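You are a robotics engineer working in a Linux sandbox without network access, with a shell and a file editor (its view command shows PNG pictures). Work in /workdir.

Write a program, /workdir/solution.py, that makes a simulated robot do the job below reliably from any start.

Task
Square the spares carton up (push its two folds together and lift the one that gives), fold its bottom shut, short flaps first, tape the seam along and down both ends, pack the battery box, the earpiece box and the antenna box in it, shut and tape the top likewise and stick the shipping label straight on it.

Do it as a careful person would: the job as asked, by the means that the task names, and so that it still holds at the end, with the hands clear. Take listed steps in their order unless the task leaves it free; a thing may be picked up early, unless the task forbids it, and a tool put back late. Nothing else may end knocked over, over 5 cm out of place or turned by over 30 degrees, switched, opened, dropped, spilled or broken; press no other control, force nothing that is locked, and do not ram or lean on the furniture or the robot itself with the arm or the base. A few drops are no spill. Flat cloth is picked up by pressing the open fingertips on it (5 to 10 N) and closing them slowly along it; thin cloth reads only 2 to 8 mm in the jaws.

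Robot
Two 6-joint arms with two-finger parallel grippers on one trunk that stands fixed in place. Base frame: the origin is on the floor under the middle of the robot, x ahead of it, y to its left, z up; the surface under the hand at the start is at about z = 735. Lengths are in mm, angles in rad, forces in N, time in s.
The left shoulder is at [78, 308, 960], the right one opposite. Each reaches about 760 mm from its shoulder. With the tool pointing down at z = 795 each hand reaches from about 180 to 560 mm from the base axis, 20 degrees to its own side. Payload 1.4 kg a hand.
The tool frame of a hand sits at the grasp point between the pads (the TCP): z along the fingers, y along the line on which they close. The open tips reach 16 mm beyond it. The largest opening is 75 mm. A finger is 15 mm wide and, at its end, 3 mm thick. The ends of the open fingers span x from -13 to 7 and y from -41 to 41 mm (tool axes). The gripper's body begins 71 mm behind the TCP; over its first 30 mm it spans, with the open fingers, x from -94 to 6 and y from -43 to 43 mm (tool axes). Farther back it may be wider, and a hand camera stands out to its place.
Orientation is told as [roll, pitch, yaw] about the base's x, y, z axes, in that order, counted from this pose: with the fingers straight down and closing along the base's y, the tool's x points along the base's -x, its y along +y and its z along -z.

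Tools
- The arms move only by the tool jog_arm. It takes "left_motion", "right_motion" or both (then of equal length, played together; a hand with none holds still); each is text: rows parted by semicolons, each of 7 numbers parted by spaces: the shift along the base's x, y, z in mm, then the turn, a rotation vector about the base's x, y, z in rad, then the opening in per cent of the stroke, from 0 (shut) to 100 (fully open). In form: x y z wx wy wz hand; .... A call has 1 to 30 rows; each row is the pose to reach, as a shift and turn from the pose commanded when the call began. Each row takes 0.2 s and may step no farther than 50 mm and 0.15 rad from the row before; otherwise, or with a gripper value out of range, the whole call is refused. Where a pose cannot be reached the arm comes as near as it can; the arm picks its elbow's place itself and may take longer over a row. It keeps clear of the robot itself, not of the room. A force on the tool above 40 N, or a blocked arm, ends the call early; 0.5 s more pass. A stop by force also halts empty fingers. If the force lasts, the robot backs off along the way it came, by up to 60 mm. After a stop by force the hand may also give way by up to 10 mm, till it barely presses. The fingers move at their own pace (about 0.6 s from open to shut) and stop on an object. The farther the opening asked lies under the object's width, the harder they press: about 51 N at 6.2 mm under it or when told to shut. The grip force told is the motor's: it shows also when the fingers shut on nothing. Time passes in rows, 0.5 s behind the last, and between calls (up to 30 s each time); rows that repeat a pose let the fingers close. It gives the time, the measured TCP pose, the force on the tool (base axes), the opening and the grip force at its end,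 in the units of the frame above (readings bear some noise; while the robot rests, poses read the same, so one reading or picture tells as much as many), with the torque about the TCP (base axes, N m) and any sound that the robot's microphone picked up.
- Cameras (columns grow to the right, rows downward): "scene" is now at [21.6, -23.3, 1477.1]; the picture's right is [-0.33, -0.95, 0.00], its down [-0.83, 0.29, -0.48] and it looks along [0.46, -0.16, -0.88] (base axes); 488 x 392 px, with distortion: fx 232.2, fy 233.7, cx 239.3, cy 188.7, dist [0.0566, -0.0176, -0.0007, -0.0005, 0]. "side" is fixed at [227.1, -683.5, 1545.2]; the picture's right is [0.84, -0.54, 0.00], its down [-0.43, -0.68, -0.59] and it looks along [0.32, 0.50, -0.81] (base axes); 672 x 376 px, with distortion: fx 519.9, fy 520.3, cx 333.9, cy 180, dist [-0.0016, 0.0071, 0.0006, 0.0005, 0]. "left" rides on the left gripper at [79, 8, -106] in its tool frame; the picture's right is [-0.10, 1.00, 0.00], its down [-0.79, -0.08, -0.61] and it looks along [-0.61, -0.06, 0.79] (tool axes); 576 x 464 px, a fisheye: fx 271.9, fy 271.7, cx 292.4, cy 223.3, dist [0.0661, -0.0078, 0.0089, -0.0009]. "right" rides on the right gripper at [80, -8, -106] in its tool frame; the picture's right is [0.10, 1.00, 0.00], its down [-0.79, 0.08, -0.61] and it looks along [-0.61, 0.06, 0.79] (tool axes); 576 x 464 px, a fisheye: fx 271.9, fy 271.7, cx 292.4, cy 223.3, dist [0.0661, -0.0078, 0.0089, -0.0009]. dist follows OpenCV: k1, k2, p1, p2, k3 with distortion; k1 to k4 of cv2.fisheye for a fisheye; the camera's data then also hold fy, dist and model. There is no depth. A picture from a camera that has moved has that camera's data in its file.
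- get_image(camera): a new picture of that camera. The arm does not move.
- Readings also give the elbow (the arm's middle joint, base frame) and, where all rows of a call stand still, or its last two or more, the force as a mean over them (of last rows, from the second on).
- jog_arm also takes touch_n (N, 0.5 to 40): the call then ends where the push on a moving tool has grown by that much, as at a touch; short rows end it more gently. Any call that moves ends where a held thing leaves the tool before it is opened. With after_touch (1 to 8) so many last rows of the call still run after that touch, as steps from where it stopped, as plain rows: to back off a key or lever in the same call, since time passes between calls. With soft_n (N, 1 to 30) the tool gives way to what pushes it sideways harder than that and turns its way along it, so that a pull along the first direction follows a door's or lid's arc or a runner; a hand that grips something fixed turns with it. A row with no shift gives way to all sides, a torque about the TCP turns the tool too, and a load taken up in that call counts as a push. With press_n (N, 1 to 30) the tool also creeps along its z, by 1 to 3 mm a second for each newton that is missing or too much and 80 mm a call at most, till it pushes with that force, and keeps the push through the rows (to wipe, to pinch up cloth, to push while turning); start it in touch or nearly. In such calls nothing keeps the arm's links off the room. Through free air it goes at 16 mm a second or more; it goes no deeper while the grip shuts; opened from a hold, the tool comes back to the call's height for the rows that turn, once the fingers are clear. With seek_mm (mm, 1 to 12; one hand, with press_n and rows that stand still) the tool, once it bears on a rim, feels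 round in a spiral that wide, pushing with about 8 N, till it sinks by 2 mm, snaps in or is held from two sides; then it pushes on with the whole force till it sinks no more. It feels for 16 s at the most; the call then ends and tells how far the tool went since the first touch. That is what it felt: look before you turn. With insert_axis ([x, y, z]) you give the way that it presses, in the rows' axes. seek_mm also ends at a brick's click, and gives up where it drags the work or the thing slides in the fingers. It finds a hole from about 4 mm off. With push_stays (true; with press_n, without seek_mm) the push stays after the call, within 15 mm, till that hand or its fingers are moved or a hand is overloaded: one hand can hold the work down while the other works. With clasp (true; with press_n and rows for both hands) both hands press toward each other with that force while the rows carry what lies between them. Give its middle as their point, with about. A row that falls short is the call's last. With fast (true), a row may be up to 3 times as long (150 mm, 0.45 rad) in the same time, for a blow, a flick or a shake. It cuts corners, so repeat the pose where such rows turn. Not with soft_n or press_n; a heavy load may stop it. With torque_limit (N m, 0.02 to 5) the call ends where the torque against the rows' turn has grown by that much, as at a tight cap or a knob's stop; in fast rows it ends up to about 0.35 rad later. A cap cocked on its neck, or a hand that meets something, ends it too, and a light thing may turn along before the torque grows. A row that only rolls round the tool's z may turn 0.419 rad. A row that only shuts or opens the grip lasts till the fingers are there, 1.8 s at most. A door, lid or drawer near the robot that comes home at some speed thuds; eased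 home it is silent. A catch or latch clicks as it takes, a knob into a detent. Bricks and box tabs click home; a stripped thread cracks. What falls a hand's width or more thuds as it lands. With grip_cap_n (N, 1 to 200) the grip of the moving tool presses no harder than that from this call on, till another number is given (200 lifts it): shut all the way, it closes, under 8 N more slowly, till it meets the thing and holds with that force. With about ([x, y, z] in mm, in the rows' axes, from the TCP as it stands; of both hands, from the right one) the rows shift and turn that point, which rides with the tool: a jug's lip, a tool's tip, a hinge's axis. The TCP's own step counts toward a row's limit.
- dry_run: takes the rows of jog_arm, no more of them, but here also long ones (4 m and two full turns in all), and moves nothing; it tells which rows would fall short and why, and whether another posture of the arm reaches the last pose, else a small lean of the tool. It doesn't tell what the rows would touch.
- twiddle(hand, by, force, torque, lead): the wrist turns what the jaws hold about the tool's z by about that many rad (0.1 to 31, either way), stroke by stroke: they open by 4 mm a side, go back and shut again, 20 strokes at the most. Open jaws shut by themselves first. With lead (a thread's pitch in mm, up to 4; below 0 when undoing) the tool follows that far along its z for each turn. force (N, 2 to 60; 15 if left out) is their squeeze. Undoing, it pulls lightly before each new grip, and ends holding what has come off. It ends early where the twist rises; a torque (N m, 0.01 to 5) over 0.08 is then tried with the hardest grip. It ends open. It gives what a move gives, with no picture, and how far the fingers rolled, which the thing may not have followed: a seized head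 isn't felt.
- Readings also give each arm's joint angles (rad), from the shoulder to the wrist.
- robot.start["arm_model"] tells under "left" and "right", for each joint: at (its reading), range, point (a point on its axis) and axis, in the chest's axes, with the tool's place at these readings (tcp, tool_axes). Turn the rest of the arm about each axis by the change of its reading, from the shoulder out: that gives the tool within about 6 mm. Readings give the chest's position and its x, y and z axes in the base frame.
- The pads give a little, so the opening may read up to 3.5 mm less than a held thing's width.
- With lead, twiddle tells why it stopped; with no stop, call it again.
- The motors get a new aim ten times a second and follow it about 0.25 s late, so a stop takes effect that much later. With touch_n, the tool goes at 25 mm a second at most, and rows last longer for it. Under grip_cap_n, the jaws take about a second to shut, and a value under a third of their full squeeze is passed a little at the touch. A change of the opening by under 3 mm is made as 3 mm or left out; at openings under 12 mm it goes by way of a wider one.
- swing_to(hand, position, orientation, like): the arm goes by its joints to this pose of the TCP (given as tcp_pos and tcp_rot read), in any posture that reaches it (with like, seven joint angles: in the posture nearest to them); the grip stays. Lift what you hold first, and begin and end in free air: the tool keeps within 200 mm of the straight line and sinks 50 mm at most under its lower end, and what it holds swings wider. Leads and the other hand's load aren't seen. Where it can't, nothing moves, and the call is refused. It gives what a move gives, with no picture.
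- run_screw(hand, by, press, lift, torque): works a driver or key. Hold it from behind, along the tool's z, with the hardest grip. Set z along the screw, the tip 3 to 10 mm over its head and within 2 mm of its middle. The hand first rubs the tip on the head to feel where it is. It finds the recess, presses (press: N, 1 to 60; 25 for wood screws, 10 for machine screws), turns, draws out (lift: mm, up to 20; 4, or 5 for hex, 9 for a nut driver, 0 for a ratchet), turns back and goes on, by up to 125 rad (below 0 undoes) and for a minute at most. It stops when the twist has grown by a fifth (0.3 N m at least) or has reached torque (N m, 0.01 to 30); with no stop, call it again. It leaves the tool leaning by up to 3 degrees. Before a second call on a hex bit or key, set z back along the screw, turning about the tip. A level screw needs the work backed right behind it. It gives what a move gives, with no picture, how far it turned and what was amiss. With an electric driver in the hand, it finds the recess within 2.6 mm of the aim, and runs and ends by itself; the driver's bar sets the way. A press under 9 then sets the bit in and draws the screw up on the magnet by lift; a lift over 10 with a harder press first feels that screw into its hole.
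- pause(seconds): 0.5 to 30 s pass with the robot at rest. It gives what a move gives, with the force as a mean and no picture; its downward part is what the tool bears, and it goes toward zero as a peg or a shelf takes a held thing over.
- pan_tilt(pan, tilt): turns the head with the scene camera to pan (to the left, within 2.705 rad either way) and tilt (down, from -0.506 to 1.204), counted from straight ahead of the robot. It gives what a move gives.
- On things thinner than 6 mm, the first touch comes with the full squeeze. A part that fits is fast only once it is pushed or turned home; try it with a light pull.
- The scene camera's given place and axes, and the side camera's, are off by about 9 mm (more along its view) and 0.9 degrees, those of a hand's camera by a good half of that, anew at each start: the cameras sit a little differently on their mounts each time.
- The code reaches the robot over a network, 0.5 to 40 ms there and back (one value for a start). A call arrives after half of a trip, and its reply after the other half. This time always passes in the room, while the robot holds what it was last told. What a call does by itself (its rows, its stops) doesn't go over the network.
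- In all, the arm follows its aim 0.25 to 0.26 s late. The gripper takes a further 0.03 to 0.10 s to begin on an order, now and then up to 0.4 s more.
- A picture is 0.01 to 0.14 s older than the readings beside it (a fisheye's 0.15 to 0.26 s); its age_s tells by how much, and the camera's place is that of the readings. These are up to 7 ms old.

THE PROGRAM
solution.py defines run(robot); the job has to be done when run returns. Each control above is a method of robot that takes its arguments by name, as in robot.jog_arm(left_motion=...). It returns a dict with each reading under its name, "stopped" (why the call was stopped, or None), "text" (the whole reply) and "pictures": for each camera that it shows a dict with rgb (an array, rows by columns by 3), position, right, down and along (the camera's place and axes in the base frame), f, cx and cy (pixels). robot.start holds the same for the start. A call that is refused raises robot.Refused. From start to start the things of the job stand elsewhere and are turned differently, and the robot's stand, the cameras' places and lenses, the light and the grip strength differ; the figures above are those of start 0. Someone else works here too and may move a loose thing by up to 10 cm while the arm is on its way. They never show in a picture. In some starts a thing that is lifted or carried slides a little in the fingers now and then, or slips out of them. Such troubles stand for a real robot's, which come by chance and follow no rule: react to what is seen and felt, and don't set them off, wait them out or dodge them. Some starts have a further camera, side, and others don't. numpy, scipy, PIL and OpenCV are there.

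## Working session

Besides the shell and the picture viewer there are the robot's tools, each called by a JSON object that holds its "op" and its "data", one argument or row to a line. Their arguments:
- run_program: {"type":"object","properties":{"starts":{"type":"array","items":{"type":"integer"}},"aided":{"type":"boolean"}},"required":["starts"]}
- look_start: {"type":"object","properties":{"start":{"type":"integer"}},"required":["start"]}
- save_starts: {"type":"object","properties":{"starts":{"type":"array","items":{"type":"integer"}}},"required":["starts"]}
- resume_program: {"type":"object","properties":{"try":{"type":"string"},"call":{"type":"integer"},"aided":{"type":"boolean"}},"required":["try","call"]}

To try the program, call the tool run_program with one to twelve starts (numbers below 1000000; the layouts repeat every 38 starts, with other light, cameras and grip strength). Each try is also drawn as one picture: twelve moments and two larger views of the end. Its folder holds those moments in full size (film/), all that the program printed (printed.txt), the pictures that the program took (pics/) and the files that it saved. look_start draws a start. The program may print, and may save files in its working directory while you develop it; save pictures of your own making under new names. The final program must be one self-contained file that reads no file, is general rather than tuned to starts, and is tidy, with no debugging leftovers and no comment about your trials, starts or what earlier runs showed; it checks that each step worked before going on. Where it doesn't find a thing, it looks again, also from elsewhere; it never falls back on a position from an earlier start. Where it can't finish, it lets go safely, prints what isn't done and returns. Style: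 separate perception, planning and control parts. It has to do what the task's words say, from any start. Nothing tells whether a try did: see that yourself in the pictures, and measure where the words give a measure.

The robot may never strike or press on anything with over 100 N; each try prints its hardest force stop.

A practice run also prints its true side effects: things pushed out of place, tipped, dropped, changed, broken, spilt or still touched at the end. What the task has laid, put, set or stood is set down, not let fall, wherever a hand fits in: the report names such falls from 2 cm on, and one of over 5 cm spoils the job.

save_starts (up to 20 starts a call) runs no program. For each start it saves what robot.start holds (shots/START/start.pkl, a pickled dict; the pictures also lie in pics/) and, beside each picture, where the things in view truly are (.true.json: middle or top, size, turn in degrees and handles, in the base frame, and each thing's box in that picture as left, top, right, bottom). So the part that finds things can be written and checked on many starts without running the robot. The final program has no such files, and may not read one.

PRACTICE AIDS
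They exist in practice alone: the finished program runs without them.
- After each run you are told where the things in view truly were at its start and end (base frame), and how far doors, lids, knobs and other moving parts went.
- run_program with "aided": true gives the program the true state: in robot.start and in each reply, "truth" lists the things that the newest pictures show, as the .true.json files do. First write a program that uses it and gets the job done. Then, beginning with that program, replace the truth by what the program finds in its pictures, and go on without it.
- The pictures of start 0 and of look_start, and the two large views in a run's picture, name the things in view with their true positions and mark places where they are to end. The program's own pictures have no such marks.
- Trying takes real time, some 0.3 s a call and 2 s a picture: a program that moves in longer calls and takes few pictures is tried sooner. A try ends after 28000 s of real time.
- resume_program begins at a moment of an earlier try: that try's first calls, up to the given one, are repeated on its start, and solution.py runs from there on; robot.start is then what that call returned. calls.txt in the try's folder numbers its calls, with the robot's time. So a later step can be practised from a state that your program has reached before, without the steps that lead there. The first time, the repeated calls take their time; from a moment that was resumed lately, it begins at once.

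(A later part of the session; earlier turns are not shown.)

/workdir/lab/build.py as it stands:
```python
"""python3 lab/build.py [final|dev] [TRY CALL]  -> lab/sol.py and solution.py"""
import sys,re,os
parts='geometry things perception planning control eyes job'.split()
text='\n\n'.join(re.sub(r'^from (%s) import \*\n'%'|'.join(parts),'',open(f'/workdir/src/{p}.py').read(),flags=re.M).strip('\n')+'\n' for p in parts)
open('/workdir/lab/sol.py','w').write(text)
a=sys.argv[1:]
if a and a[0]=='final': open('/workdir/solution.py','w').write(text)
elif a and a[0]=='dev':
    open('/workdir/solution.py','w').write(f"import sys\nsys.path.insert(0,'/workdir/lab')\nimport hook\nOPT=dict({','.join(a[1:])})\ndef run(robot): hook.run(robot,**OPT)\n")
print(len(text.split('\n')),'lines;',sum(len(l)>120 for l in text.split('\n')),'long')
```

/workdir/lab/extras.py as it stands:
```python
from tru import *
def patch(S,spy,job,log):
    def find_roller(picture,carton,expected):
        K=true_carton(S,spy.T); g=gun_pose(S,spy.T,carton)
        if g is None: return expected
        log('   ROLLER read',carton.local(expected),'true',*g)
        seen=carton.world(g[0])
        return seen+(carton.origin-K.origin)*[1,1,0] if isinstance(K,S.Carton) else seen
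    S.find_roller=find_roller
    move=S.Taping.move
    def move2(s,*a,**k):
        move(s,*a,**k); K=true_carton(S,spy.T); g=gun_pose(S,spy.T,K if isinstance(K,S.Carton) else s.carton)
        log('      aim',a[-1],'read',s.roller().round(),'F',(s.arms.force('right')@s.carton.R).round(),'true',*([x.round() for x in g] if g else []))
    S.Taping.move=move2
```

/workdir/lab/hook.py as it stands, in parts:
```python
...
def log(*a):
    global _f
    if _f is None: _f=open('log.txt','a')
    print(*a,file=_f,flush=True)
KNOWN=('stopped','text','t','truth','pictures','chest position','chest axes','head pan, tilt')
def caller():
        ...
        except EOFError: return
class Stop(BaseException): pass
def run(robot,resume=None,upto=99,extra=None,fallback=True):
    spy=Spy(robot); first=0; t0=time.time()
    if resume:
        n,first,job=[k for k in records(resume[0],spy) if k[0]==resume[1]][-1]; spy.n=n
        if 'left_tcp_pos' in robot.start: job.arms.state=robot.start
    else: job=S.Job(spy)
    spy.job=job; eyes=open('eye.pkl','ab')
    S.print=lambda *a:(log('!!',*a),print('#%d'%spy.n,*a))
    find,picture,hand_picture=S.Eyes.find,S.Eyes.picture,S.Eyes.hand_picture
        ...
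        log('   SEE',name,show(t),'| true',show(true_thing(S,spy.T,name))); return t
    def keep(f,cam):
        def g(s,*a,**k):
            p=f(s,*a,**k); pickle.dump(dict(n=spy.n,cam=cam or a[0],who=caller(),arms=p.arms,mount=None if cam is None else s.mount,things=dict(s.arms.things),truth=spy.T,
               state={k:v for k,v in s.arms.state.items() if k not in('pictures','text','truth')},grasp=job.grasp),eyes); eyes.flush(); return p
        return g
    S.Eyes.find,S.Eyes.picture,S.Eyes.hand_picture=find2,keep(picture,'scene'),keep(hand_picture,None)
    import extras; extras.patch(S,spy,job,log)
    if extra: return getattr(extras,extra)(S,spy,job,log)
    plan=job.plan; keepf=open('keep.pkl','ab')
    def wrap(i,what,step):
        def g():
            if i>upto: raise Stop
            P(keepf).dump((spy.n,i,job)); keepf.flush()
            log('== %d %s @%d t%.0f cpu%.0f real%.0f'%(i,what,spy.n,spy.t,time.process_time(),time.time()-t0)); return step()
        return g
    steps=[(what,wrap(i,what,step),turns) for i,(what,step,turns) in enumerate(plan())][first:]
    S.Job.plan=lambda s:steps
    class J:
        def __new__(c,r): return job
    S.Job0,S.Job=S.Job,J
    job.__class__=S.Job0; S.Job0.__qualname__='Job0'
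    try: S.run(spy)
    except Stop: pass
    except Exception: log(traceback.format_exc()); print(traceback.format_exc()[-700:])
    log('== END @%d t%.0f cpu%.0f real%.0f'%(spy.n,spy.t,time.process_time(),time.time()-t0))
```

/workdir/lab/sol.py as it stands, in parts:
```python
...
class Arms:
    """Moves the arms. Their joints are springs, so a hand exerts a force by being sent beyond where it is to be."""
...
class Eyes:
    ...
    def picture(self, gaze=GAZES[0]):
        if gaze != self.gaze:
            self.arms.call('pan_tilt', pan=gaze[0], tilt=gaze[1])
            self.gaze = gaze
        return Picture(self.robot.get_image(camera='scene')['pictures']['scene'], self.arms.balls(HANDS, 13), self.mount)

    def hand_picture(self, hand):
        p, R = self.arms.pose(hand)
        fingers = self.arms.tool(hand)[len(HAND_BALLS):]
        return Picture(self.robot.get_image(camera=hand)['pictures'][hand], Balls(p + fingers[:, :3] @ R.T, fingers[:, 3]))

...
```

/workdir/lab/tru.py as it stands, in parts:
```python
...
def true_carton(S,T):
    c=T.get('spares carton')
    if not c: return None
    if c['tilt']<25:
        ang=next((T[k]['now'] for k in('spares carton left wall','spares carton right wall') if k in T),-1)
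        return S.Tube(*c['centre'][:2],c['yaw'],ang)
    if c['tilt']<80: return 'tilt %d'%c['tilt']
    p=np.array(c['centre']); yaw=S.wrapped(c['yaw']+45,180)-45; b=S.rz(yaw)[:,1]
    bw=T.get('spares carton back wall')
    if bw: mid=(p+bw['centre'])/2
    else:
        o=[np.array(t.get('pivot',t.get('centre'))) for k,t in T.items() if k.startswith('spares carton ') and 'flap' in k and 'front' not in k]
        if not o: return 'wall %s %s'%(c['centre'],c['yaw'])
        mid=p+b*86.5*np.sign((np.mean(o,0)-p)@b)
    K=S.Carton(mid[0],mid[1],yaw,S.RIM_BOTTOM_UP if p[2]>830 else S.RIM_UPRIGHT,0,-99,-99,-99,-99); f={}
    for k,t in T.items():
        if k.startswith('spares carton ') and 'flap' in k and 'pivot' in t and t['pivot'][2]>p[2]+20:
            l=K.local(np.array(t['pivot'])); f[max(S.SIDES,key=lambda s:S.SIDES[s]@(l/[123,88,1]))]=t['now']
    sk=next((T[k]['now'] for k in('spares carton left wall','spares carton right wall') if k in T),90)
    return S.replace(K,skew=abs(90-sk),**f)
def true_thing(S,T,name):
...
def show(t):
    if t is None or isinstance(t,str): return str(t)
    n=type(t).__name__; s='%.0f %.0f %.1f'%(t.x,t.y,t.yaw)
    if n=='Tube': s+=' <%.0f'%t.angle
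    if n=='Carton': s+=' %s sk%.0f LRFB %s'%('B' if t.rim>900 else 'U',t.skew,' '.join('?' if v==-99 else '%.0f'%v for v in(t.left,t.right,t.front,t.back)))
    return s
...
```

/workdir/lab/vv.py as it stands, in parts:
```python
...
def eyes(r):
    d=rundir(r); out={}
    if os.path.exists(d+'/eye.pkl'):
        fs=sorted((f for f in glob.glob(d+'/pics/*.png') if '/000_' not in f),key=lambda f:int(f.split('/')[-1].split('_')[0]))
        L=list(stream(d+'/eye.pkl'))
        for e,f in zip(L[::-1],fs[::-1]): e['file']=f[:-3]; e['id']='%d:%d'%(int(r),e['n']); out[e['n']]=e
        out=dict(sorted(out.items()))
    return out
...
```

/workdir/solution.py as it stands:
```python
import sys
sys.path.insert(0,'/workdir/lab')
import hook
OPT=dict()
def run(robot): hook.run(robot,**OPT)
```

```bash
cd /workdir; grep -v " pic \|see_boxes  \|SEE .* box" runs/078*/log.txt | cut -c1-150 | sed -n 8,175p
```

```text
   SEE gun 470 -512 11.7 | true 464 -516 10.0
   SEE carton 450 -91 -89.6 <2 | true 450 -95 -90.0 <2
== 1 move the tape gun aside @18 t10 cpu3 real14
   SEE gun 470 -512 11.5 | true 464 -516 10.0
#20 t14 take_gun<move_gun  R[ 421 -539  835] F[-1  0  0] w45.1   
#22 t16 take_gun<move_gun  R[ 422 -539  762] F[-2  1  1] w45.1   
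#23 t18 take_gun<move_gun  R[ 425 -542  762] F[ 1 -1  1] w21.9   
#24 t19 take_gun<move_gun  R[ 429 -541  787] F[ 0 -1 -6] w21.9   
#25 t21 put_gun<move_gun  R[ 399 -621  792] F[-6  7 -4] w21.9   
#26 t22 put_gun<move_gun  R[ 400 -622  768] F[-3  3 -2] w21.9   
#27 t25 put_gun<move_gun  R[ 393 -621  826] F[-1  1 -1] w44.9   
== 1 move the tape gun aside @27 t25 cpu3 real27
#28 t26 see_gun<move_gun  R[ 301 -540 1000] F[-3  2 -3] w44.9   
   SEE gun 421 -559 44.0 | true 418 -566 44.0
== 2 square the carton up @29 t26 cpu3 real29
   SEE carton 451 -92 -89.4 <1 | true 450 -95 -90.0 <2
#34 t32 drag<park_box  L[304 185 819] F[-1  1  1] w0.0   
#36 t33 drag<park_box  L[304 186 784] F[0 0 1] w0.0   
#37 t34 drag<park_box  L[302 186 782] F[0 0 3] w0.0   
#38 t36 drag<park_box  L[304 210 782] F[ 2 -2  2] w0.0   
#39 t37 drag<park_box  L[301 214 814] F[ 0 -2 -1] w0.0   
== 2 square the carton up @39 t37 cpu5 real41
#40 t40 see_carton<see_lying  L[328 378 998] F[-3 -2 -3] w0.0   
   SEE carton 451 -92 -89.5 <1 | true 450 -95 -90.0 <2
#45 t44 drag<park_box  L[361  82 816] F[ 2 -1  0] w0.0   
#47 t46 drag<park_box  L[360  84 780] F[0 0 1] w0.0   
#48 t47 drag<park_box  L[358  84 778] F[-3  2  4] w0.0   
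#49 t49 drag<park_box  L[306  96 778] F[ 2 -1  0] w0.0   
#50 t50 drag<park_box  L[300 100 812] F[ 2 -1 -1] w0.0   
== 2 square the carton up @50 t50 cpu7 real54
#51 t53 see_carton<see_lying  L[328 381 998] F[ 0  0 -3] w0.0   
   SEE carton 451 -93 -89.4 <1 | true 450 -95 -90.0 <2
#56 t58 drag<square_up  L[462 -20 796] F[-6  6  1] w0.0   
#57 t60 drag<square_up  R[ 438 -332  799] F[2 0 0] w0.0   
#59 t61 drag<square_up  L[464 -22 764] F[-5  3  2] w0.0 R[ 439 -332  765] F[0 0 2] w0.0   
#60 t62 drag<square_up  L[464 -21 761] F[-2  0  4] w0.0 R[ 438 -333  766] F[3 0 7] w0.0   
#61 t65 drag<square_up  L[445 -32 760] F[1 3 7] w0.0 R[ 450 -345  767] F[-3  4  5] w0.0   | 440 -103 -85.0 <2
#62 t66 drag<square_up  L[433 -45 791] F[-5  4  0] w0.0 R[ 454 -358  794] F[0 0 0] w0.0   | 436 -108 -83.0 <2
== 2 square the carton up @62 t66 cpu9 real69
#63 t69 see_carton<see_lying  R[ 301 -540  997] F[-2  3 -2] w0.0   
#64 t72 see_carton<see_lying  L[ 333  379 1001] F[4 1 1] w0.0   
   SEE carton 437 -106 -82.1 <1 | true 436 -108 -83.0 <2
#69 t77 drag<square_up  L[452 -32 798] F[ 3 -3  0] w0.0   
#70 t79 drag<square_up  R[ 445 -344  798] F[-1  0  0] w0.0   
#72 t80 drag<square_up  L[451 -33 765] F[ 0 -2  2] w0.0 R[ 444 -345  765] F[1 0 3] w0.0   
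#73 t81 drag<square_up  L[450 -33 762] F[-5  4  7] w0.0 R[ 444 -345  765] F[ 1 -1  8] w0.0   
#74 t82 drag<square_up  L[449 -35 760] F[1 2 7] w0.0 R[ 444 -348  766] F[-2  4  6] w0.0   
#75 t84 drag<square_up  L[441 -45 793] F[ 0  0 -1] w0.0 R[ 444 -360  794] F[0 1 0] w0.0   | 435 -111 -82.0 <2
== 2 square the carton up @75 t84 cpu11 real85
#76 t87 see_carton<see_lying  L[ 330  380 1001] F[3 0 2] w0.0   
#77 t89 see_carton<see_lying  R[ 299 -539  998] F[ 2 -2 -1] w0.0   
   SEE carton 436 -109 -81.7 <1 | true 435 -111 -82.0 <2
#82 t94 raise_wall<square_up  L[411  46 808] F[-2  1  2] w0.0   
#83 t96 raise_wall<square_up  R[ 479 -417  816] F[-7  1  0] w0.0   
#85 t97 raise_wall<square_up  L[410  42 748] F[0 2 4] w0.0 R[ 477 -412  750] F[-1  0  2] w0.0   
#86 t98 raise_wall<square_up  L[414  19 749] F[-3  2  0] w0.0 R[ 476 -400  751] F[ 4 -3  2] w0.0   | 434 -107 -82.0 <2
#87 t99 raise_wall<square_up  L[415  18 750] F[1 5 0] w0.0 R[ 474 -397  750] F[-1 -8  1] w0.0   | 433 -107 -82.0 <2
#88 t102 raise_wall<square_up  L[414  14 752] F[ 0 24 -1] w0.0 R[ 474 -389  755] F[  4 -24   0] w0.0   | 431 -107 -81.0 <4
#89 t103 raise_wall<square_up  L[414  14 752] F[-5 25  2] w0.0 R[ 473 -388  760] F[  1 -25   2] w0.0   | 431 -107 -81.0 <6
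#90 t104 raise_wall<square_up  L[414  14 752] F[-5 24  1] w0.0 R[ 472 -387  772] F[  9 -25   1] w0.0   | 431 -107 -82.0 <10
#91 t105 raise_wall<square_up  L[414  14 752] F[-5 24  1] w0.0 R[ 471 -384  788] F[  9 -23   4] w0.0   | 431 -107 -82.0 <15
#92 t107 raise_wall<square_up  L[415  17 750] F[ 4 10  0] w0.0 R[ 470 -382  810] F[  0 -10   2] w0.0   | 430 -107 -82.0 <23
#93 t108 raise_wall<square_up  L[414  18 750] F[-1  7  0] w0.0 R[ 470 -372  834] F[ 8 -7  0] w0.0   | 430 -107 -82.0 <31
#94 t109 raise_wall<square_up  L[414  19 749] F[1 2 2] w0.0 R[ 468 -357  858] F[ 2 -6  1] w0.0   | 430 -107 -82.0 <41
#95 t111 raise_wall<square_up  L[414  20 749] F[0 2 2] w0.0 R[ 465 -332  884] F[ 4 -5  2] w0.0   | 431 -108 -82.0 <54
#96 t112 raise_wall<square_up  L[414  20 749] F[0 1 1] w0.0 R[ 458 -287  896] F[-1 -2  1] w0.0   | 431 -108 -82.0 <72
#97 t114 raise_wall<square_up  L[414  20 749] F[0 1 1] w0.0 R[ 452 -242  902] F[ 7 -2  1] w0.0   | 431 -108 -82.0 <88
#98 t116 overfold<square_up  L[415  25 744] F[0 0 2] w0.0   | 432 -106 -81.0 <87
#99 t118 overfold<square_up  R[ 437 -168  877] F[ 4 -2  0] w0.0   | 431 -106 -82.0 <120
#100 t122 overfold<square_up  L[399 144 945] F[-2 -1 -2] w0.0   | 426 -87 -81.0 <111
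#101 t124 overfold<square_up  R[ 432 -143  856] F[ 0 -1  2] w0.0   | 424 -71 -81.0 <119
#102 t154 overfold<square_up pause   
#103 t159 overfold<square_up  R[ 457 -287  889] F[-3  0  0] w0.0   | 423 -60 -80.0 <63
#104 t160 overfold<square_up  R[ 461 -318  939] F[-4  1 -3] w0.0   
== 2 square the carton up @104 t160 cpu13 real170
#105 t162 see_carton<see_lying  L[ 330  379 1001] F[-3 -1 -3] w0.0   
#106 t164 see_carton<see_lying  R[ 300 -541  999] F[ 2 -2  2] w0.0   
#112 t169 see_carton<see_lying  R[ 131 -640  998] F[ 0  4 -3] w0.0   
#113 t170 see_carton<see_lying  L[200 560 999] F[ 0 -2 -2] w0.0   | 423 -60 -80.0 <-1
!! FALLBACK carton
   SEE carton 423 -60 -80.0 <63 | true 423 -60 -80.0 <-1
#120 t178 raise_wall<square_up  L[399  92 809] F[0 1 0] w0.0   | 423 -60 -80.0 <63
#121 t182 raise_wall<square_up  R[ 459 -288  939] F[-7  1 -2] w0.0   
#124 t184 raise_wall<square_up  L[394  89 748] F[-3  2  4] w0.0 R[ 460 -284  880] F[ 0 -1  2] w0.0   
#125 t185 raise_wall<square_up  L[398  68 748] F[-4  3  3] w0.0 R[ 454 -260  877] F[3 0 1] w0.0   | 423 -60 -80.0 <64
#126 t186 raise_wall<square_up  L[398  67 748] F[-2  2  1] w0.0 R[ 452 -256  879] F[ 0  0 -2] w0.0   | 423 -60 -81.0 <66
#127 t187 raise_wall<square_up  L[399  67 748] F[0 3 3] w0.0 R[ 451 -260  881] F[-3  0  1] w0.0   | 423 -61 -81.0 <65
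#128 t188 raise_wall<square_up  L[399  67 748] F[0 1 2] w0.0 R[ 447 -231  894] F[4 0 1] w0.0   | 423 -61 -81.0 <74
#129 t190 raise_wall<square_up  L[399  67 748] F[2 1 2] w0.0 R[ 441 -187  900] F[ 6 -1  0] w0.0   | 423 -61 -81.0 <90
#130 t192 overfold<square_up  L[400  73 744] F[-1 -1  2] w0.0   
#131 t194 overfold<square_up  R[ 426 -120  878] F[-5 -3  1] w0.0   | 424 -63 -80.0 <120
#132 t199 overfold<square_up  L[378 191 944] F[ 3  1 -1] w0.0   | 424 -64 -80.0 <121
#133 t200 overfold<square_up  R[420 -93 856] F[ 0 -1  2] w0.0   | 423 -63 -79.0 <135
#134 t230 overfold<square_up pause   
#135 t235 overfold<square_up  R[ 449 -238  889] F[-2  0 -1] w0.0   | 423 -62 -79.0 <94
#136 t236 overfold<square_up  R[ 454 -267  937] F[-3  0 -2] w0.0   
== 2 square the carton up @136 t236 cpu14 real237
#137 t238 see_carton<see_lying  L[332 378 999] F[4 0 2] w0.0   
#138 t240 see_carton<see_lying  R[ 300 -541 1001] F[-3  4 -2] w0.0   
   SEE carton 424 -60 -79.2 <94 | true 423 -62 -79.0 <94
== 3 stand the carton on end @139 t240 cpu15 real241
#140 t246 stand_up  L[258 -71 918] F[1 3 3] w52.9   
#141 t248 stand_up  L[307 -62 909] F[-1  1  1] w18.9   
#142 t250 stand_up  L[312 -61 934] F[ 0 -1 -1] w3.9   | 413 -63 -80.0 <93
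#143 t257 stand_up  L[ 460  -90 1027] F[ 2 -1  4] w2.8   | tilt 75
#144 t259 stand_up  L[506 -58 991] F[-3  2  3] w2.8   | 435 -114 -57.0 B sk4 LRFB 0 0 0 2
#145 t261 stand_up  L[ 511  -60 1037] F[-2  2 -2] w29.7   | 435 -114 -57.0 B sk4 LRFB 0 -0 0 1
== 3 stand the carton on end @145 t261 cpu15 real262
#146 t266 see_carton<stand_up  L[330 381 999] F[5 0 2] w29.7   | 432 -110 -57.0 B sk4 LRFB 0 -0 0 ?
   SEE carton 439 -115 -56.2 B sk-5 LRFB -0 2 -0 2 | true 432 -110 -57.0 B sk4 LRFB 0 -0 0 ?
== 4 fold the bottom shut @147 t266 cpu16 real266
   SEE carton 440 -115 -56.3 B sk-5 LRFB 0 3 -0 2 | true 432 -110 -57.0 B sk4 LRFB 0 -0 0 ?
#149 t270 fold_short_flap<fold_shut  R[ 515 -225 1028] F[2 2 1] w0.0   | 435 -114 -57.0 B sk4 LRFB 0 -0 0 1
#150 t277 fold_short_flap<fold_shut  R[ 497 -163  933] F[3 1 5] w0.0   | 417 -70 -55.0 B sk5 LRFB 0 40 0 -1
#151 t278 fold_short_flap<fold_shut  R[ 500 -180  895] F[0 0 8] w0.0   | 404 -62 -51.0 B sk5 LRFB 0 44 0 -2
#152 t287 fold_short_flap<fold_shut pause   | 404 -62 -51.0 B sk5 LRFB 0 44 0 -1
#153 t290 fold_short_flap<fold_shut  R[ 514 -224 1024] F[2 2 1] w0.0   | 388 -44 -51.0 B sk4 LRFB 0 28 0 -1
== 4 fold the bottom shut @153 t290 cpu18 real289
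#154 t295 see_carton<see_standing  R[ 300 -541  999] F[-2  2 -4] w0.0   
   SEE carton 391 -44 -49.5 B sk-5 LRFB -0 30 1 -1 | true 388 -44 -51.0 B sk4 LRFB 0 28 0 -1
#156 t299 fold_short_flap<fold_shut  R[ 478 -145 1029] F[-1 -3 -1] w0.0   
#157 t306 fold_short_flap<fold_shut  R[456 -90 937] F[ 0  2 15] w0.0   | 380 -6 -51.0 B sk5 LRFB 0 42 0 -2
#158 t308 fold_short_flap<fold_shut  R[ 470 -107  900] F[-3 -2 10] w0.0   | 376 -2 -51.0 B sk5 LRFB 0 42 0 -2
#159 t316 fold_short_flap<fold_shut pause   
#160 t319 fold_short_flap<fold_shut  R[ 478 -146 1021] F[-4 -4 -2] w0.0   | 354 24 -54.0 B sk5 LRFB 0 28 0 -2
== 4 fold the bottom shut @160 t319 cpu20 real320
#161 t324 see_carton<see_standing  R[ 300 -540  998] F[ 1 -1  1] w0.0   | 354 24 -54.0 B sk5 LRFB 0 ? 0 -2
   SEE carton 352 25 -53.2 B sk-7 LRFB -1 27 2 -3 | true 354 24 -54.0 B sk5 LRFB 0 ? 0 -2
#163 t328 pinch<tow  L[ 380  134 1029] F[2 0 2] w44.6   | 354 24 -54.0 B sk5 LRFB 0 28 0 -2
#164 t330 pinch<tow  L[380 132 987] F[2 1 1] w44.6   
#165 t331 pinch<tow  L[379 132 986] F[2 2 2] w2.8   | 353 20 -54.0 B sk3 LRFB 0 28 0 1
#166 t336 tow<fold_shut  L[484 -14 990] F[-3  2  0] w2.8   | 451 -124 -58.0 B sk4 LRFB 0 28 0 1
#167 t338 unpinch<tow  L[485 -14 988] F[-1  0  0] w44.4   | 453 -123 -58.0 B sk4 LRFB 0 28 0 1
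#168 t339 unpinch<tow  L[ 466   15 1027] F[ 2 -2  0] w44.4   
== 4 fold the bottom shut @168 t339 cpu22 real340
#169 t343 see_carton<see_standing  L[328 380 999] F[-2 -1 -2] w44.4   | 450 -119 -58.0 B sk4 LRFB 0 28 0 ?
   SEE carton 456 -123 -57.2 B sk-5 LRFB 1 30 1 1 | true 450 -119 -58.0 B sk4 LRFB 0 28 0 ?
#171 t348 fold_short_flap<fold_shut  R[ 529 -235 1026] F[-1  0  0] w0.0   | 453 -123 -58.0 B sk4 LRFB 0 28 0 1
#172 t354 fold_short_flap<fold_shut  R[ 511 -172  938] F[-1  1 15] w0.0   | 444 -75 -56.0 B sk5 LRFB 0 41 0 -2
#173 t356 fold_short_flap<fold_shut  R[ 514 -192  896] F[ 4  3 11] w0.0   | 433 -64 -56.0 B sk4 LRFB 0 43 0 -2
#174 t365 fold_short_flap<fold_shut pause   
#175 t368 fold_short_flap<fold_shut  R[ 529 -234 1022] F[4 3 2] w0.0   | 415 -42 -54.0 B sk4 LRFB 0 22 0 -1
== 4 fold the bottom shut @175 t368 cpu24 real366
#176 t373 see_carton<see_standing  R[ 301 -542 1000] F[ 0  1 -2] w0.0   
   SEE carton 418 -43 -53.0 B sk-5 LRFB 0 24 1 -0 | true 415 -42 -54.0 B sk4 LRFB 0 22 0 -1
#178 t377 fold_short_flap<fold_shut  R[ 500 -148 1026] F[4 5 2] w0.0   
#179 t384 fold_short_flap<fold_shut  R[475 -88 937] F[-1  0 14] w0.0   | 402 1 -53.0 B sk5 LRFB 0 41 0 -2
#180 t386 fold_short_flap<fold_shut  R[ 480 -108  896] F[ 2  3 10] w0.0   | 390 12 -52.0 B sk4 LRFB 0 44 0 -1
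#181 t394 fold_short_flap<fold_shut pause   
#182 t397 fold_short_flap<fold_shut  R[ 499 -148 1022] F[6 6 2] w0.0   | 373 34 -50.0 B sk4 LRFB -0 25 0 -1
== 4 fold the bottom shut @182 t397 cpu27 real390
#183 t402 see_carton<see_standing  R[ 300 -538  999] F[ 3 -3  2] w0.0   
   SEE carton 374 33 -49.7 B sk-6 LRFB -0 26 1 -2 | true 373 34 -50.0 B sk4 LRFB -0 25 0 -1
#185 t407 fold_short_flap<fold_shut  R[ 461  -69 1026] F[-3 -7 -3] w0.0   
#186 t414 fold_short_flap<fold_shut  R[435 -17 937] F[ 1  0 14] w0.0   | 362 64 -51.0 B sk5 LRFB -0 42 0 -2
#187 t416 fold_short_flap<fold_shut  R[455 -35 903] F[ 1 -1  8] w0.0   | 362 66 -51.0 B sk5 LRFB -0 42 0 -2
#188 t424 fold_short_flap<fold_shut pause   
#189 t427 fold_short_flap<fold_shut  R[ 463  -68 1023] F[2 5 1] w0.0  {'heard': 'thud'} | 333 100 -51.0 B sk5 LRFB -0 28 0 -2
== 4 fold the bottom shut @189 t427 cpu29 real419
#190 t431 see_carton<see_standing  R[ 299 -542  998] F[-1  1  0] w0.0   
   SEE carton 331 102 -50.2 B sk-6 LRFB -3 19 2 -2 | true 333 100 -51.0 B sk5 LRFB -0 28 0 -2
#192 t436 pinch<tow  L[ 353  212 1032] F[-1  0 -3] w44.4   
#193 t437 pinch<tow  L[354 212 987] F[2 1 2] w44.4   
#194 t439 pinch<tow  L[352 210 988] F[0 0 2] w2.8   | 330 97 -51.0 B sk4 LRFB -0 28 0 0
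#195 t445 tow<fold_shut  L[482 -14 989] F[-2  3  2] w2.8   | 448 -126 -58.0 B sk4 LRFB -0 28 0 0
#196 t447 unpinch<tow  L[484 -14 986] F[-1  0  0] w44.6   | 448 -125 -58.0 B sk4 LRFB -0 28 0 0
#197 t448 unpinch<tow  L[ 465   16 1025] F[ 4 -3  1] w44.6   
== 4 fold the bottom shut @197 t448 cpu31 real439
```

```bash
cd /workdir; grep -v " pic \|see_boxes  \|SEE .* box" runs/078*/log.txt | cut -c1-150 | sed -n 176,215p; grep -A12 "def crease_plan" dev/job.py dev/top.py | head -60; python3 lab/vv.py 78 3 1.2 107 109 148 155 170 200 2>&1 | tail -1
```

```text
#198 t452 see_carton<see_standing  L[330 381 998] F[4 0 1] w44.6   | 445 -120 -58.0 B sk4 LRFB -0 28 0 ?
   SEE carton 453 -126 -56.7 B sk-5 LRFB -1 19 1 2 | true 445 -120 -58.0 B sk4 LRFB -0 28 0 ?
#200 t456 fold_short_flap<fold_shut  R[ 528 -238 1026] F[-6 -4 -3] w0.0   | 448 -125 -58.0 B sk4 LRFB -0 28 0 0
#201 t463 fold_short_flap<fold_shut  R[ 508 -174  938] F[ 0  0 14] w0.0   | 440 -78 -56.0 B sk5 LRFB -0 41 0 -2
#202 t464 fold_short_flap<fold_shut  R[ 510 -183  904] F[2 1 3] w0.0 STOP stopped in row 4 (right hand): the force on the tool passed its limit at 57 
!! Trouble: a move ended early: stopped in row 4 (right hand): the force on the tool passed its limit at 57 N (the readings are from after the stop); 
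#203 t466 let_go  L[330 381 998] F[0 0 1] w55.7  {'stops so far': '1, the hardest at 57 N'} 
#204 t467 let_go  R[ 510 -184  904] F[1 0 2] w11.0  {'stops so far': '1, the hardest at 57 N'} 
#205 t469 let_go  R[ 489 -171  998] F[-1 -2 -1] w11.0  {'stops so far': '1, the hardest at 57 N'} | 426 -57 -55.0 B sk4 LRFB -0 28 0 -1
== 4 fold the bottom shut @205 t469 cpu33 real456
#206 t473 see_carton<see_standing  R[ 300 -542  992] F[ 1 -1  1] w11.0  {'stops so far': '1, the hardest at 57 N'} | 422 -51 -55.0 B sk4 LRFB -0 28 0 
#207 t474 see_carton<see_standing swing_to R[ 300 -540  998] F[ 3 -2  0] w11.0  {'stops so far': '1, the hardest at 57 N'} 
   SEE carton 429 -58 -54.1 B sk-5 LRFB -1 30 1 -1 | true 422 -51 -55.0 B sk4 LRFB -0 28 0 -1
#209 t479 fold_short_flap<fold_shut  R[ 508 -164 1027] F[-2 -2 -1] w0.0  {'stops so far': '1, the hardest at 57 N'} | 426 -57 -55.0 B sk4 LRFB -0 28 0
#210 t485 fold_short_flap<fold_shut  R[ 484 -104  938] F[ 0  2 16] w0.0  {'stops so far': '1, the hardest at 57 N'} | 414 -14 -54.0 B sk5 LRFB -0 40 0
#211 t487 fold_short_flap<fold_shut  R[ 490 -122  896] F[ 2  3 11] w0.0  {'stops so far': '1, the hardest at 57 N'} | 402 -2 -51.0 B sk4 LRFB -0 44 0 
#212 t495 fold_short_flap<fold_shut pause  {'stops so far': '1, the hardest at 57 N'} 
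#213 t498 fold_short_flap<fold_shut  R[ 508 -164 1022] F[-1 -1 -2] w0.0  {'stops so far': '1, the hardest at 57 N'} | 384 21 -50.0 B sk4 LRFB -0 28 0 
== 4 fold the bottom shut @213 t498 cpu35 real479
#214 t504 see_carton<see_standing  R[ 300 -539 1001] F[-1  2 -2] w0.0  {'stops so far': '1, the hardest at 57 N'} | 384 21 -50.0 B sk4 LRFB -0 ? 0 -1
   SEE carton 386 21 -49.2 B sk-5 LRFB -1 30 1 -1 | true 384 21 -50.0 B sk4 LRFB -0 ? 0 -1
#216 t508 fold_short_flap<fold_shut  R[ 474  -80 1029] F[0 0 0] w0.0  {'stops so far': '1, the hardest at 57 N'} | 384 21 -50.0 B sk4 LRFB -0 28 0 -1
#217 t515 fold_short_flap<fold_shut  R[438 -21 938] F[ 1  2 12] w0.0  {'stops so far': '1, the hardest at 57 N'} | 364 60 -49.0 B sk5 LRFB -0 40 0 -2
#218 t517 fold_short_flap<fold_shut  R[452 -34 897] F[ 2  4 11] w0.0  {'stops so far': '1, the hardest at 57 N'} | 354 74 -48.0 B sk4 LRFB -0 41 0 -1
#219 t526 fold_short_flap<fold_shut pause  {'stops so far': '1, the hardest at 57 N'} 
#220 t529 fold_short_flap<fold_shut  R[ 473  -78 1023] F[2 4 1] w0.0  {'stops so far': '1, the hardest at 57 N'} | 337 86 -43.0 B sk4 LRFB -0 22 0 -1
== 4 fold the bottom shut @220 t529 cpu38 real503
#221 t534 see_carton<see_standing  R[ 299 -540  999] F[ 1 -1 -1] w0.0  {'stops so far': '1, the hardest at 57 N'} | 352 54 -33.0 B sk4 LRFB -0 21 0 -1
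   SEE carton 355 53 -31.8 B sk-5 LRFB -1 23 1 -1 | true 352 54 -33.0 B sk4 LRFB -0 21 0 -1
#223 t539 fold_short_flap<fold_shut  R[ 470  -16 1026] F[-4 -6 -3] w0.0  {'stops so far': '1, the hardest at 57 N'} 
#224 t546 fold_short_flap<fold_shut  R[424  30 939] F[-1  0 13] w0.0  {'stops so far': '1, the hardest at 57 N'} | 327 88 -31.0 B sk5 LRFB -0 42 0 -2
#225 t548 fold_short_flap<fold_shut  R[462  12 928] F[ 0 -4 15] w0.0  {'stops so far': '1, the hardest at 57 N'} | 364 72 -32.0 B sk3 LRFB -0 ? 0 -2
#226 t556 fold_short_flap<fold_shut pause  {'stops so far': '1, the hardest at 57 N'} 
#227 t559 fold_short_flap<fold_shut  R[ 469  -15 1023] F[-2 -3 -2] w0.0  {'stops so far': '1, the hardest at 57 N'} | 309 102 -31.0 B sk0 LRFB -0 32 0
== 4 fold the bottom shut @227 t559 cpu40 real530
#228 t563 see_carton<see_standing  R[ 300 -542 1000] F[ 0  1 -1] w0.0  {'stops so far': '1, the hardest at 57 N'} | 309 101 -32.0 B sk0 LRFB -0 32 -0 
   SEE carton 303 101 -31.5 B sk-4 LRFB -8 27 3 -4 | true 309 101 -32.0 B sk0 LRFB -0 32 -0 -1
#230 t569 fold_short_flap<fold_shut  R[ 418   29 1027] F[-3 -8 -4] w0.0  {'stops so far': '1, the hardest at 57 N'} 
#231 t575 fold_short_flap<fold_shut  R[395  70 938] F[ 4  0 12] w0.0  {'stops so far': '1, the hardest at 57 N'} | 301 118 -26.0 B sk5 LRFB -0 41 -1 -
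#232 t577 fold_short_flap<fold_shut  R[410  70 923] F[ 2  0 14] w0.0  {'stops so far': '1, the hardest at 57 N'} | 302 119 -26.0 B sk5 LRFB -0 39 -2 -
dev/job.py:def crease_plan(B,hand,S,side,obstacles,angles=(0,0,12,25,38,50,60,75,92,110,128,145,160)):
dev/job.py-    """the shut fingers lie across the flap's edge from inside and bear it down, then go on with their tips"""
dev/job.py-    n=S.sides[side][0]; t=np.cross(EZ,n); h0=np.degrees(np.arctan2(n[1],n[0]))
dev/job.py-    g=np.array([(s,t0,t1,h,h1,r) for s in(-20,0,20) for t0 in(58,62,66) for t1 in(20,25,30) for h in range(-20,21,10) for h1 in(0,.5,1) for r in(0,)],float)
dev/job.py-    s,t0,t1,h,h1,r=g.T[:,:,None]; f=d(np.array(angles,float)); k=np.clip((np.array(angles)-56)/50,0,1)
dev/job.py-    R=turns(2,d(h0+h*(1+(h1-1)*k)))@turns(1,-d(t0+(t1-t0)*k))@DOWN@turns(2,d(r*(1-k)))
dev/job.py-    along=np.cos(f)[:,None]*EZ-np.sin(f)[:,None]*n; out=np.sin(f)[:,None]*EZ+np.cos(f)[:,None]*n
dev/job.py-    z=R[...,2]; over=np.maximum((z*out).sum(-1),0)[...,None]
dev/job.py-    T=S.at(side,0,0)+s[...,None]*t+(85-24*np.sqrt(1-over**2))*along+(24*over+6)*out+24*(z[:,:1]@t)[...,None]*t
dev/job.py-    T[:,0]+=25*EZ
dev/job.py-    P=T-16*z
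dev/job.py-    sc=ease(hand,P,R,tool_balls(0),obstacles)
dev/job.py-    i=sc.argmax(); log('crease',hand,side,g[i],'%.2f'%sc[i],tell(R[i,0]),tell(R[i,-1]))
KeyError: 200
```

```bash
cd /workdir; sed -i 's/skew=abs(90-sk)/skew=sk-90/' lab/tru.py; sed -i "s/KNOWN=('stopped',/KNOWN=('stops so far','stopped',/" lab/hook.py
cat >> lab/extras.py <<'E'
def fine(S,spy,log,who,cam=None):
    """split the go calls of a Job method into one call an aim"""
    import sys
    go=S.Arms.go
    def go2(s,step=25.0,turn=0.1,rise=4.0,cap=None,**hands):
        if sys._getframe(1).f_code.co_name not in who: return go(s,step,turn,rise,cap,**hands)
        ways={h:[w] if isinstance(w,S.Aim) else list(w) for h,w in hands.items()}
        for i in range(max(map(len,ways.values()))):
            go(s,step,turn,rise,cap,**{h:w[min(i,len(w)-1)] for h,w in ways.items()})
            if cam: spy.job.eyes.picture() if cam=='scene' else spy.job.eyes.hand_picture(cam)
    S.Arms.go=go2
E
python3 - <<'E'
s=open('lab/hook.py').read()
s=s.replace("fallback=True):","fallback=True,fine=None,turns=999):").replace("    if extra:","    if fine: extras.fine(S,spy,log,*fine)\n    count=[0]\n    if extra:").replace("if i>upto: raise Stop","count[0]+=1\n            if i>upto or count[0]>turns: raise Stop")
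open('lab/hook.py','w').write(s)
E
cat > lab/lg.sh <<'E'
#!/bin/bash
# lg.sh RUN [from] [to] : log without pictures
awk -v a=${2:-0} -v b=${3:-99999} '/^#[0-9]/{n=substr($1,2)+0} n>=a&&n<=b' /workdir/runs/$(printf %03d $((10#$1)))_*/log.txt | grep -v " pic \|see_boxes  \|^#[0-9]* t[0-9]* see_[a-z<_]*  [LR]" | sed 's/  */ /g; s/\[ /[/g' | cut -c1-${W:-150}
E
chmod +x lab/lg.sh; python3 lab/build.py dev "resume=('078',147)" "fine=(['fold_short_flap'],'right')" turns=1; grep -n "crease\|LRFB\|bot " runs/039*/log.txt | cut -c1-190 | head -30
```

```text
2240 lines; 24 long
4:crease right s+ [ 0.  66.  30.  20.   0.5  0. ] 0.75 (t66 h-15 r0) (t30 h-25 r0)
8:    0 o [ 454 -120  873] yaw -35 tip 90 roll -1 w 86.6 bot 0.0 -1.6 0.3 1.1 top 1.3 -0.0 -0.3 2.0
12:    12 o [ 452 -118  871] yaw -35 tip 90 roll 0 w 86.6 bot 0.0 4.7 0.3 1.1 top 1.3 -0.0 -0.3 2.0
16:    25 o [ 452 -119  871] yaw -35 tip 90 roll 0 w 86.6 bot 0.0 15.3 0.3 1.1 top 1.3 -0.0 -0.1 1.8
20:    38 o [ 452 -119  871] yaw -35 tip 90 roll 0 w 86.6 bot 0.0 32.4 0.3 0.5 top 1.3 -0.0 -0.1 1.8
24:    52 o [ 452 -119  872] yaw -35 tip 90 roll -0 w 86.7 bot 0.0 52.8 0.3 -0.7 top 1.3 -0.0 0.1 1.6
28:    65 o [ 452 -119  871] yaw -36 tip 90 roll 0 w 87.1 bot 0.0 67.3 0.3 -1.2 top 1.3 -0.0 0.5 1.1
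32:    78 o [ 452 -119  871] yaw -36 tip 90 roll 0 w 87.1 bot 0.0 68.1 0.3 -1.2 top 1.3 -0.0 0.5 1.0
36:    95 o [ 451 -118  871] yaw -36 tip 90 roll 0 w 87.8 bot 0.0 89.6 0.3 -1.2 top 1.3 -0.0 0.6 1.0
40:    110 o [ 451 -118  871] yaw -36 tip 90 roll 0 w 87.8 bot 0.0 105.8 0.3 -1.2 top 1.3 -0.0 0.6 1.0
44:    125 o [ 451 -118  871] yaw -36 tip 90 roll 0 w 87.8 bot 0.0 118.9 0.3 -1.2 top 1.3 -0.0 0.6 1.0
48:    137 o [ 451 -118  871] yaw -36 tip 90 roll 0 w 87.8 bot 0.0 131.1 0.3 -1.2 top 1.3 -0.0 0.6 1.0
54:    free o [ 451 -118  871] yaw -36 tip 90 roll 0 w 87.8 bot 0.0 78.7 0.3 -1.2 top 1.3 -0.0 0.6 1.0
61:    pinched o [ 446 -123  872] yaw -34 tip 90 roll -0 w 87.7 bot 0.0 78.6 3.8 -1.3 top 1.3 -0.0 0.6 0.3
66:    (-22, 62) o [ 446 -123  872] yaw -34 tip 90 roll -0 w 87.7 bot 0.0 78.6 3.7 -1.3 top 1.3 -0.0 0.6 0.4
70:    (22, 62) o [ 452 -130  872] yaw -36 tip 90 roll 0 w 87.5 bot 2.1 78.6 3.7 -1.3 top 1.3 -0.0 0.6 0.4
74:    (50, 38) o [ 466 -146  873] yaw -39 tip 90 roll 1 w 87.4 bot 2.1 78.6 3.7 -1.6 top 1.3 -0.0 0.6 0.4
78:    (63, 0) o [ 474 -156  874] yaw -40 tip 90 roll 1 w 87.3 bot 2.2 78.6 3.8 -2.4 top 1.3 -0.0 0.6 0.4
82:    (58, -25) o [ 476 -156  873] yaw -40 tip 90 roll 1 w 87.3 bot 2.2 78.6 3.9 -2.4 top 1.3 -0.0 0.6 0.4
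86:    (45, -45) o [ 476 -156  872] yaw -40 tip 90 roll 0 w 87.3 bot 2.1 78.6 4.2 -2.4 top 1.3 -0.0 0.7 0.4
92:    free o [ 467 -137  875] yaw -38 tip 90 roll -2 w 87.4 bot 1.4 78.6 4.2 -2.1 top 1.2 -0.0 -0.2 0.4
97:    (-22, 62) o [ 466 -137  875] yaw -38 tip 90 roll -2 w 87.4 bot 1.4 78.6 4.2 -2.0 top 1.2 -0.0 -0.2 1.1
101:    (0, 62) o [ 466 -137  875] yaw -38 tip 90 roll -2 w 87.7 bot 1.4 78.6 4.3 0.4 top 1.2 -0.0 0.1 1.0
105:    (15, 62) o [ 462 -138  875] yaw -37 tip 90 roll -2 w 88.1 bot 1.4 78.7 4.8 2.4 top 1.2 -0.0 1.0 0.9
109:    (30, 58) o [ 458 -141  875] yaw -37 tip 90 roll -2 w 88.5 bot 1.4 78.7 6.1 4.4 top 1.2 -0.0 2.9 0.9
113:    (50, 38) o [ 451 -146  875] yaw -37 tip 90 roll -2 w 88.9 bot 1.4 78.8 7.6 6.8 top 1.2 -0.0 4.7 0.7
117:    (63, 2) o [ 446 -151  875] yaw -37 tip 90 roll -2 w 88.5 bot 2.0 78.8 8.7 5.1 top 1.2 -0.0 4.8 -1.5
```

{"op": "resume_program", "data": {
  "try": "078_start14",
  "call": 147,
  "aided": true
}}

```text
start 14: the program crashed; ended at 266 s after 0 calls; force stops 0; side effects: none; picture: runs/079_start14/film.png
truly, at the start (base frame, mm): spares carton middle [450.0, -95.0, 737.0], turned -90.0 degrees; battery box middle [361.0, 78.0, 749.0], turned -26.0 degrees; spares carton inside top [405.0, -95.0, 823.0], turned -90.0 degrees; earpiece box middle [301.0, 179.0, 751.0], turned 46.0 degrees; antenna box middle [401.0, 253.0, 748.0], turned -83.0 degrees; shipping label middle [600.0, 150.0, 810.0], turned -90.0 degrees; spares carton front bottom flap middle [356.0, -95.0, 737.0], turned to 0.0 degrees (shut 90.0, open 0.0); spares carton left bottom flap middle [360.0, -60.0, 744.0], turned to 0.0 degrees (shut 90.0, open 0.0); spares carton back bottom flap middle [356.0, -265.0, 747.0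], turned to 0.0 degrees (shut 90.0, open 0.0); spares carton left wall middle [450.0, -60.0, 744.0], turned to 2.0 degrees (shut 90.0, open 0.0); spares carton right bottom flap middle [360.0, -300.0, 740.0], turned to -0.0 degrees (shut 90.0, open 0.0); spares carton back wall middle [450.0, -265.0, 747.0], turned to 178.0 degrees (shut 90.0, open 0.0); spares carton right wall middle [450.0, -300.0, 740.0], turned to 2.0 degrees (shut 90.0, open 0.0); label feeder middle [626.0, 150.0, 772.0], turned -90.0 degrees; spares carton left top flap middle [540.0, -60.0, 744.0], turned to 0.0 degrees (shut 90.0, open 0.0); spares carton front top flap middle [544.0, -95.0, 737.0], turned to 0.0 degrees (shut 90.0, open 0.0)
truly, at the end (base frame, mm): spares carton middle [359.0, -157.0, 871.0], turned -57.0 degrees; battery box middle [307.0, 112.0, 749.0], turned -17.0 degrees; spares carton inside top [432.0, -110.0, 916.0], turned -57.0 degrees; earpiece box middle [303.0, 201.0, 751.0], turned 46.0 degrees; antenna box middle [401.0, 253.0, 748.0], turned -83.0 degrees; shipping label middle [600.0, 150.0, 810.0], turned -90.0 degrees; red tape gun middle [418.0, -566.0, 764.0], turned 44.0 degrees; spares carton right bottom flap middle [501.0, -217.0, 961.0], turned to -0.0 degrees (shut 90.0, open 0.0); spares carton front bottom flap middle [359.0, -157.0, 965.0], turned to 0.2 degrees (shut 90.0, open 0.0); spares carton right wall middle [501.0, -217.0, 871.0], turned to 86.0 degrees (shut 90.0, open 0.0); spares carton left bottom flap middle [369.0, -12.0, 961.0], turned to 0.1 degrees (shut 90.0, open 0.0); spares carton left wall middle [369.0, -12.0, 871.0], turned to 86.0 degrees (shut 90.0, open 0.0); spares carton right top flap middle [501.0, -217.0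, 782.0], turned to -0.0 degrees (shut 90.0, open 0.0); spares carton front top flap middle [360.0, -157.0, 778.0], turned to 1.3 degrees (shut 90.0, open 0.0); label feeder middle [626.0, 150.0, 772.0], turned -90.0 degrees
truly, parts that move: spares carton front bottom flap turns from 90 (shut) to 0 (open) degrees: 0 at the start, 0 to 0.2 on the way, 0.2 at the end; spares carton left bottom flap turns from 90 (shut) to 0 (open) degrees: 0 at the start, 0 to 0.1 on the way, 0.1 at the end; spares carton back bottom flap turns from 90 (shut) to 0 (open) degrees: 0 at the start, -9.1 to 1.7 on the way, 0.7 at the end; spares carton left wall turns from 90 (shut) to 0 (open) degrees: 2 at the start, 2 to 135 on the way, 86 at the end; spares carton right bottom flap turns from 90 (shut) to 0 (open) degrees: -0 at the start, -0 to -0 on the way, -0 at the end; spares carton back wall turns from 90 (shut) to 0 (open) degrees: 178 at the start, 45 to 178 on the way, 94 at the end; spares carton right wall turns from 90 (shut) to 0 (open) degrees: 2 at the start, 2 to 135 on the way, 86 at the end; spares carton left top flap turns from 90 (shut) to 0 (open) degrees: 0 at the start, 0 to 2.1 on the way, 1.2 at the end
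Traceback (most recent call last):
  File "solution.py", line 5, in run
    def run(robot): hook.run(robot,**OPT)
                    ~~~~~~~~^^^^^^^^^^^^^
  File "/workdir/lab/hook.py", line 54, in run
    n,first,job=[k for k in records(resume[0],spy) if k[0]==resume[1]][-1]; spy.n=n
                            ~~~~~~~^^^^^^^^^^^^^^^
  File "/workdir/lab/hook.py", line 48, in records
    try: yield U(f).load()
               ~~~~~~~~~^^
AttributeError: Can't get attribute 'Job0' on <module 'sol' from '/workdir/lab/sol.py'>
```

```bash
cd /workdir; python3 - <<'E'
s=open('lab/hook.py').read()
s=s.replace("class Stop(","S.Job0=S.Job\nclass Stop(").replace("S.Job0,S.Job=S.Job,J","S.Job=J")
open('lab/hook.py','w').write(s)
s=open('lab/tru.py').read()
s=s.replace("""return 'tilt %d'%c['tilt']""","""return 'tilt %d w %s'%(c['tilt'],[T[k]['now'] for k in('spares carton left wall','spares carton right wall') if k in T][:1])""")
s=s.replace("sk%.0f LRFB","sk%.1f LRFB").replace("' <%.0f'%t.angle","' <%.1f'%t.angle")
open('lab/tru.py','w').write(s)
E
python3 lab/build.py dev "resume=('078',139)" "fine=(['stand_up','fold_short_flap'],None)" turns=3
```

```text
2240 lines; 24 long
```

{"op": "resume_program", "data": {
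  "try": "078_start14",
  "call": 139,
  "aided": true
}}

```text
start 14: the program ran to its end; ended at 283 s after 30 calls; force stops 0; side effects: none; picture: runs/080_start14/film.png
truly, at the start (base frame, mm): spares carton middle [450.0, -95.0, 737.0], turned -90.0 degrees; battery box middle [361.0, 78.0, 749.0], turned -26.0 degrees; spares carton inside top [405.0, -95.0, 823.0], turned -90.0 degrees; earpiece box middle [301.0, 179.0, 751.0], turned 46.0 degrees; antenna box middle [401.0, 253.0, 748.0], turned -83.0 degrees; shipping label middle [600.0, 150.0, 810.0], turned -90.0 degrees; spares carton front bottom flap middle [356.0, -95.0, 737.0], turned to 0.0 degrees (shut 90.0, open 0.0); spares carton left bottom flap middle [360.0, -60.0, 744.0], turned to 0.0 degrees (shut 90.0, open 0.0); spares carton back bottom flap middle [356.0, -265.0, 747.0], turned to 0.0 degrees (shut 90.0, open 0.0); spares carton left wall middle [450.0, -60.0, 744.0], turned to 2.0 degrees (shut 90.0, open 0.0); spares carton right bottom flap middle [360.0, -300.0, 740.0], turned to -0.0 degrees (shut 90.0, open 0.0); spares carton back wall middle [450.0, -265.0, 747.0], turned to 178.0 degrees (shut 90.0, open 0.0); spares carton right wall middle [450.0, -300.0, 740.0], turned to 2.0 degrees (shut 90.0, open 0.0); label feeder middle [626.0, 150.0, 772.0], turned -90.0 degrees; spares carton left top flap middle [540.0, -60.0, 744.0], turned to 0.0 degrees (shut 90.0, open 0.0); spares carton front top flap middle [544.0, -95.0, 737.0], turned to 0.0 degrees (shut 90.0, open 0.0)
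truly, at the end (base frame, mm): spares carton middle [420.0, 65.0, 756.0], turned -142.0 degrees; battery box middle [307.0, 112.0, 749.0], turned -17.0 degrees; spares carton inside top [401.0, 88.0, 849.0], turned -142.0 degrees; earpiece box middle [303.0, 201.0, 751.0], turned 46.0 degrees; antenna box middle [401.0, 253.0, 748.0], turned -83.0 degrees; shipping label middle [600.0, 150.0, 810.0], turned -90.0 degrees; red tape gun middle [418.0, -566.0, 764.0], turned 44.0 degrees
truly, parts that move: spares carton front bottom flap turns from 90 (shut) to 0 (open) degrees: 0 at the start, 0 to 0.2 on the way, 0.2 at the end; spares carton left bottom flap turns from 90 (shut) to 0 (open) degrees: 0 at the start, 0 to 0.1 on the way, 0.1 at the end; spares carton back bottom flap turns from 90 (shut) to 0 (open) degrees: 0 at the start, -6 to 0 on the way, -1.1 at the end; spares carton left wall turns from 90 (shut) to 0 (open) degrees: 2 at the start, 2 to 135 on the way, 88.8 at the end; spares carton right bottom flap turns from 90 (shut) to 0 (open) degrees: -0 at the start, -0 to -0 on the way, 0 at the end; spares carton back wall turns from 90 (shut) to 0 (open) degrees: 178 at the start, 45 to 178 on the way, 91.2 at the end; spares carton right wall turns from 90 (shut) to 0 (open) degrees: 2 at the start, 2 to 135 on the way, 88.8 at the end; spares carton left top flap turns from 90 (shut) to 0 (open) degrees: 0 at the start, 0 to 2.1 on the way, 1.2 at the end
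#147 Trouble: a move ended early: stopped in row 1 (left hand): the held thing left the tool; the commanded pose is now the measured one.
#165 FALLBACK carton
#165 Trouble: the left arm has no room to stand the carton up.
#167 Trouble: the left arm has no room to stand the carton up.
```

```bash
cd /workdir; lab/lg.sh 80 | sed 's/fold_short_flap<fold_shut//'
```

```text
== 3 stand the carton on end @139 t0 cpu1 real0
#140 t246 stand_up L[259 -72 918] F[2 1 3] w52.9 | 423 -62 -79.0 <93.9
#141 t247 stand_up L[307 -62 910] F[-1 -1 4] w52.9 
#142 t248 stand_up L[307 -62 910] F[0 1 0] w18.9 
#143 t249 stand_up L[307 -62 910] F[-1 0 0] w18.9 
#144 t250 stand_up L[307 -62 910] F[0 0 1] w18.9 
#145 t250 stand_up L[308 -60 911] F[0 -1 -2] w14.0 
#146 t252 stand_up L[311 -60 924] F[0 0 -1] w8.5 | 416 -62 -80.0 <92.9
#147 t254 stand_up L[312 -62 932] F[0 0 0] w5.1 STOP stopped in row 1 (left hand): the held thing left the tool; the commanded pose is now the measure
!! Trouble: a move ended early: stopped in row 1 (left hand): the held thing left the tool; the commanded pose is now the measured one.
#148 t255 let_go L[312 -62 931] F[0 0 0] w16.1 | 411 -59 -81.0 <90.7
#149 t257 let_go L[286 -31 1000] F[1 -1 -2] w16.1 | 324 -45 -88.0 <90.6
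#150 t258 let_go R[300 -540 1001] F[0 0 0] w11.0 
== 3 stand the carton on end @150 t258 cpu1 real17
#152 t265 see_carton<stand_up swing_to L[329 380 999] F[-3 -2 -4] w16.1 
!! FALLBACK carton
 SEE carton 420 65 -142.0 <88.8 | true 420 65 -142.0 <-1.0
!! Trouble: the left arm has no room to stand the carton up.
#166 t278 let_go L[202 560 1001] F[1 0 -1] w26.9 
#167 t279 let_go R[130 -641 1000] F[1 0 0] w22.1 
== 3 stand the carton on end @167 t279 cpu4 real38
!! Trouble: the left arm has no room to stand the carton up.
#168 t281 let_go L[201 560 1001] F[0 0 0] w38.0 
#169 t283 let_go R[130 -641 1000] F[0 -1 0] w32.9 
== END @169 t283 cpu4 real39
```

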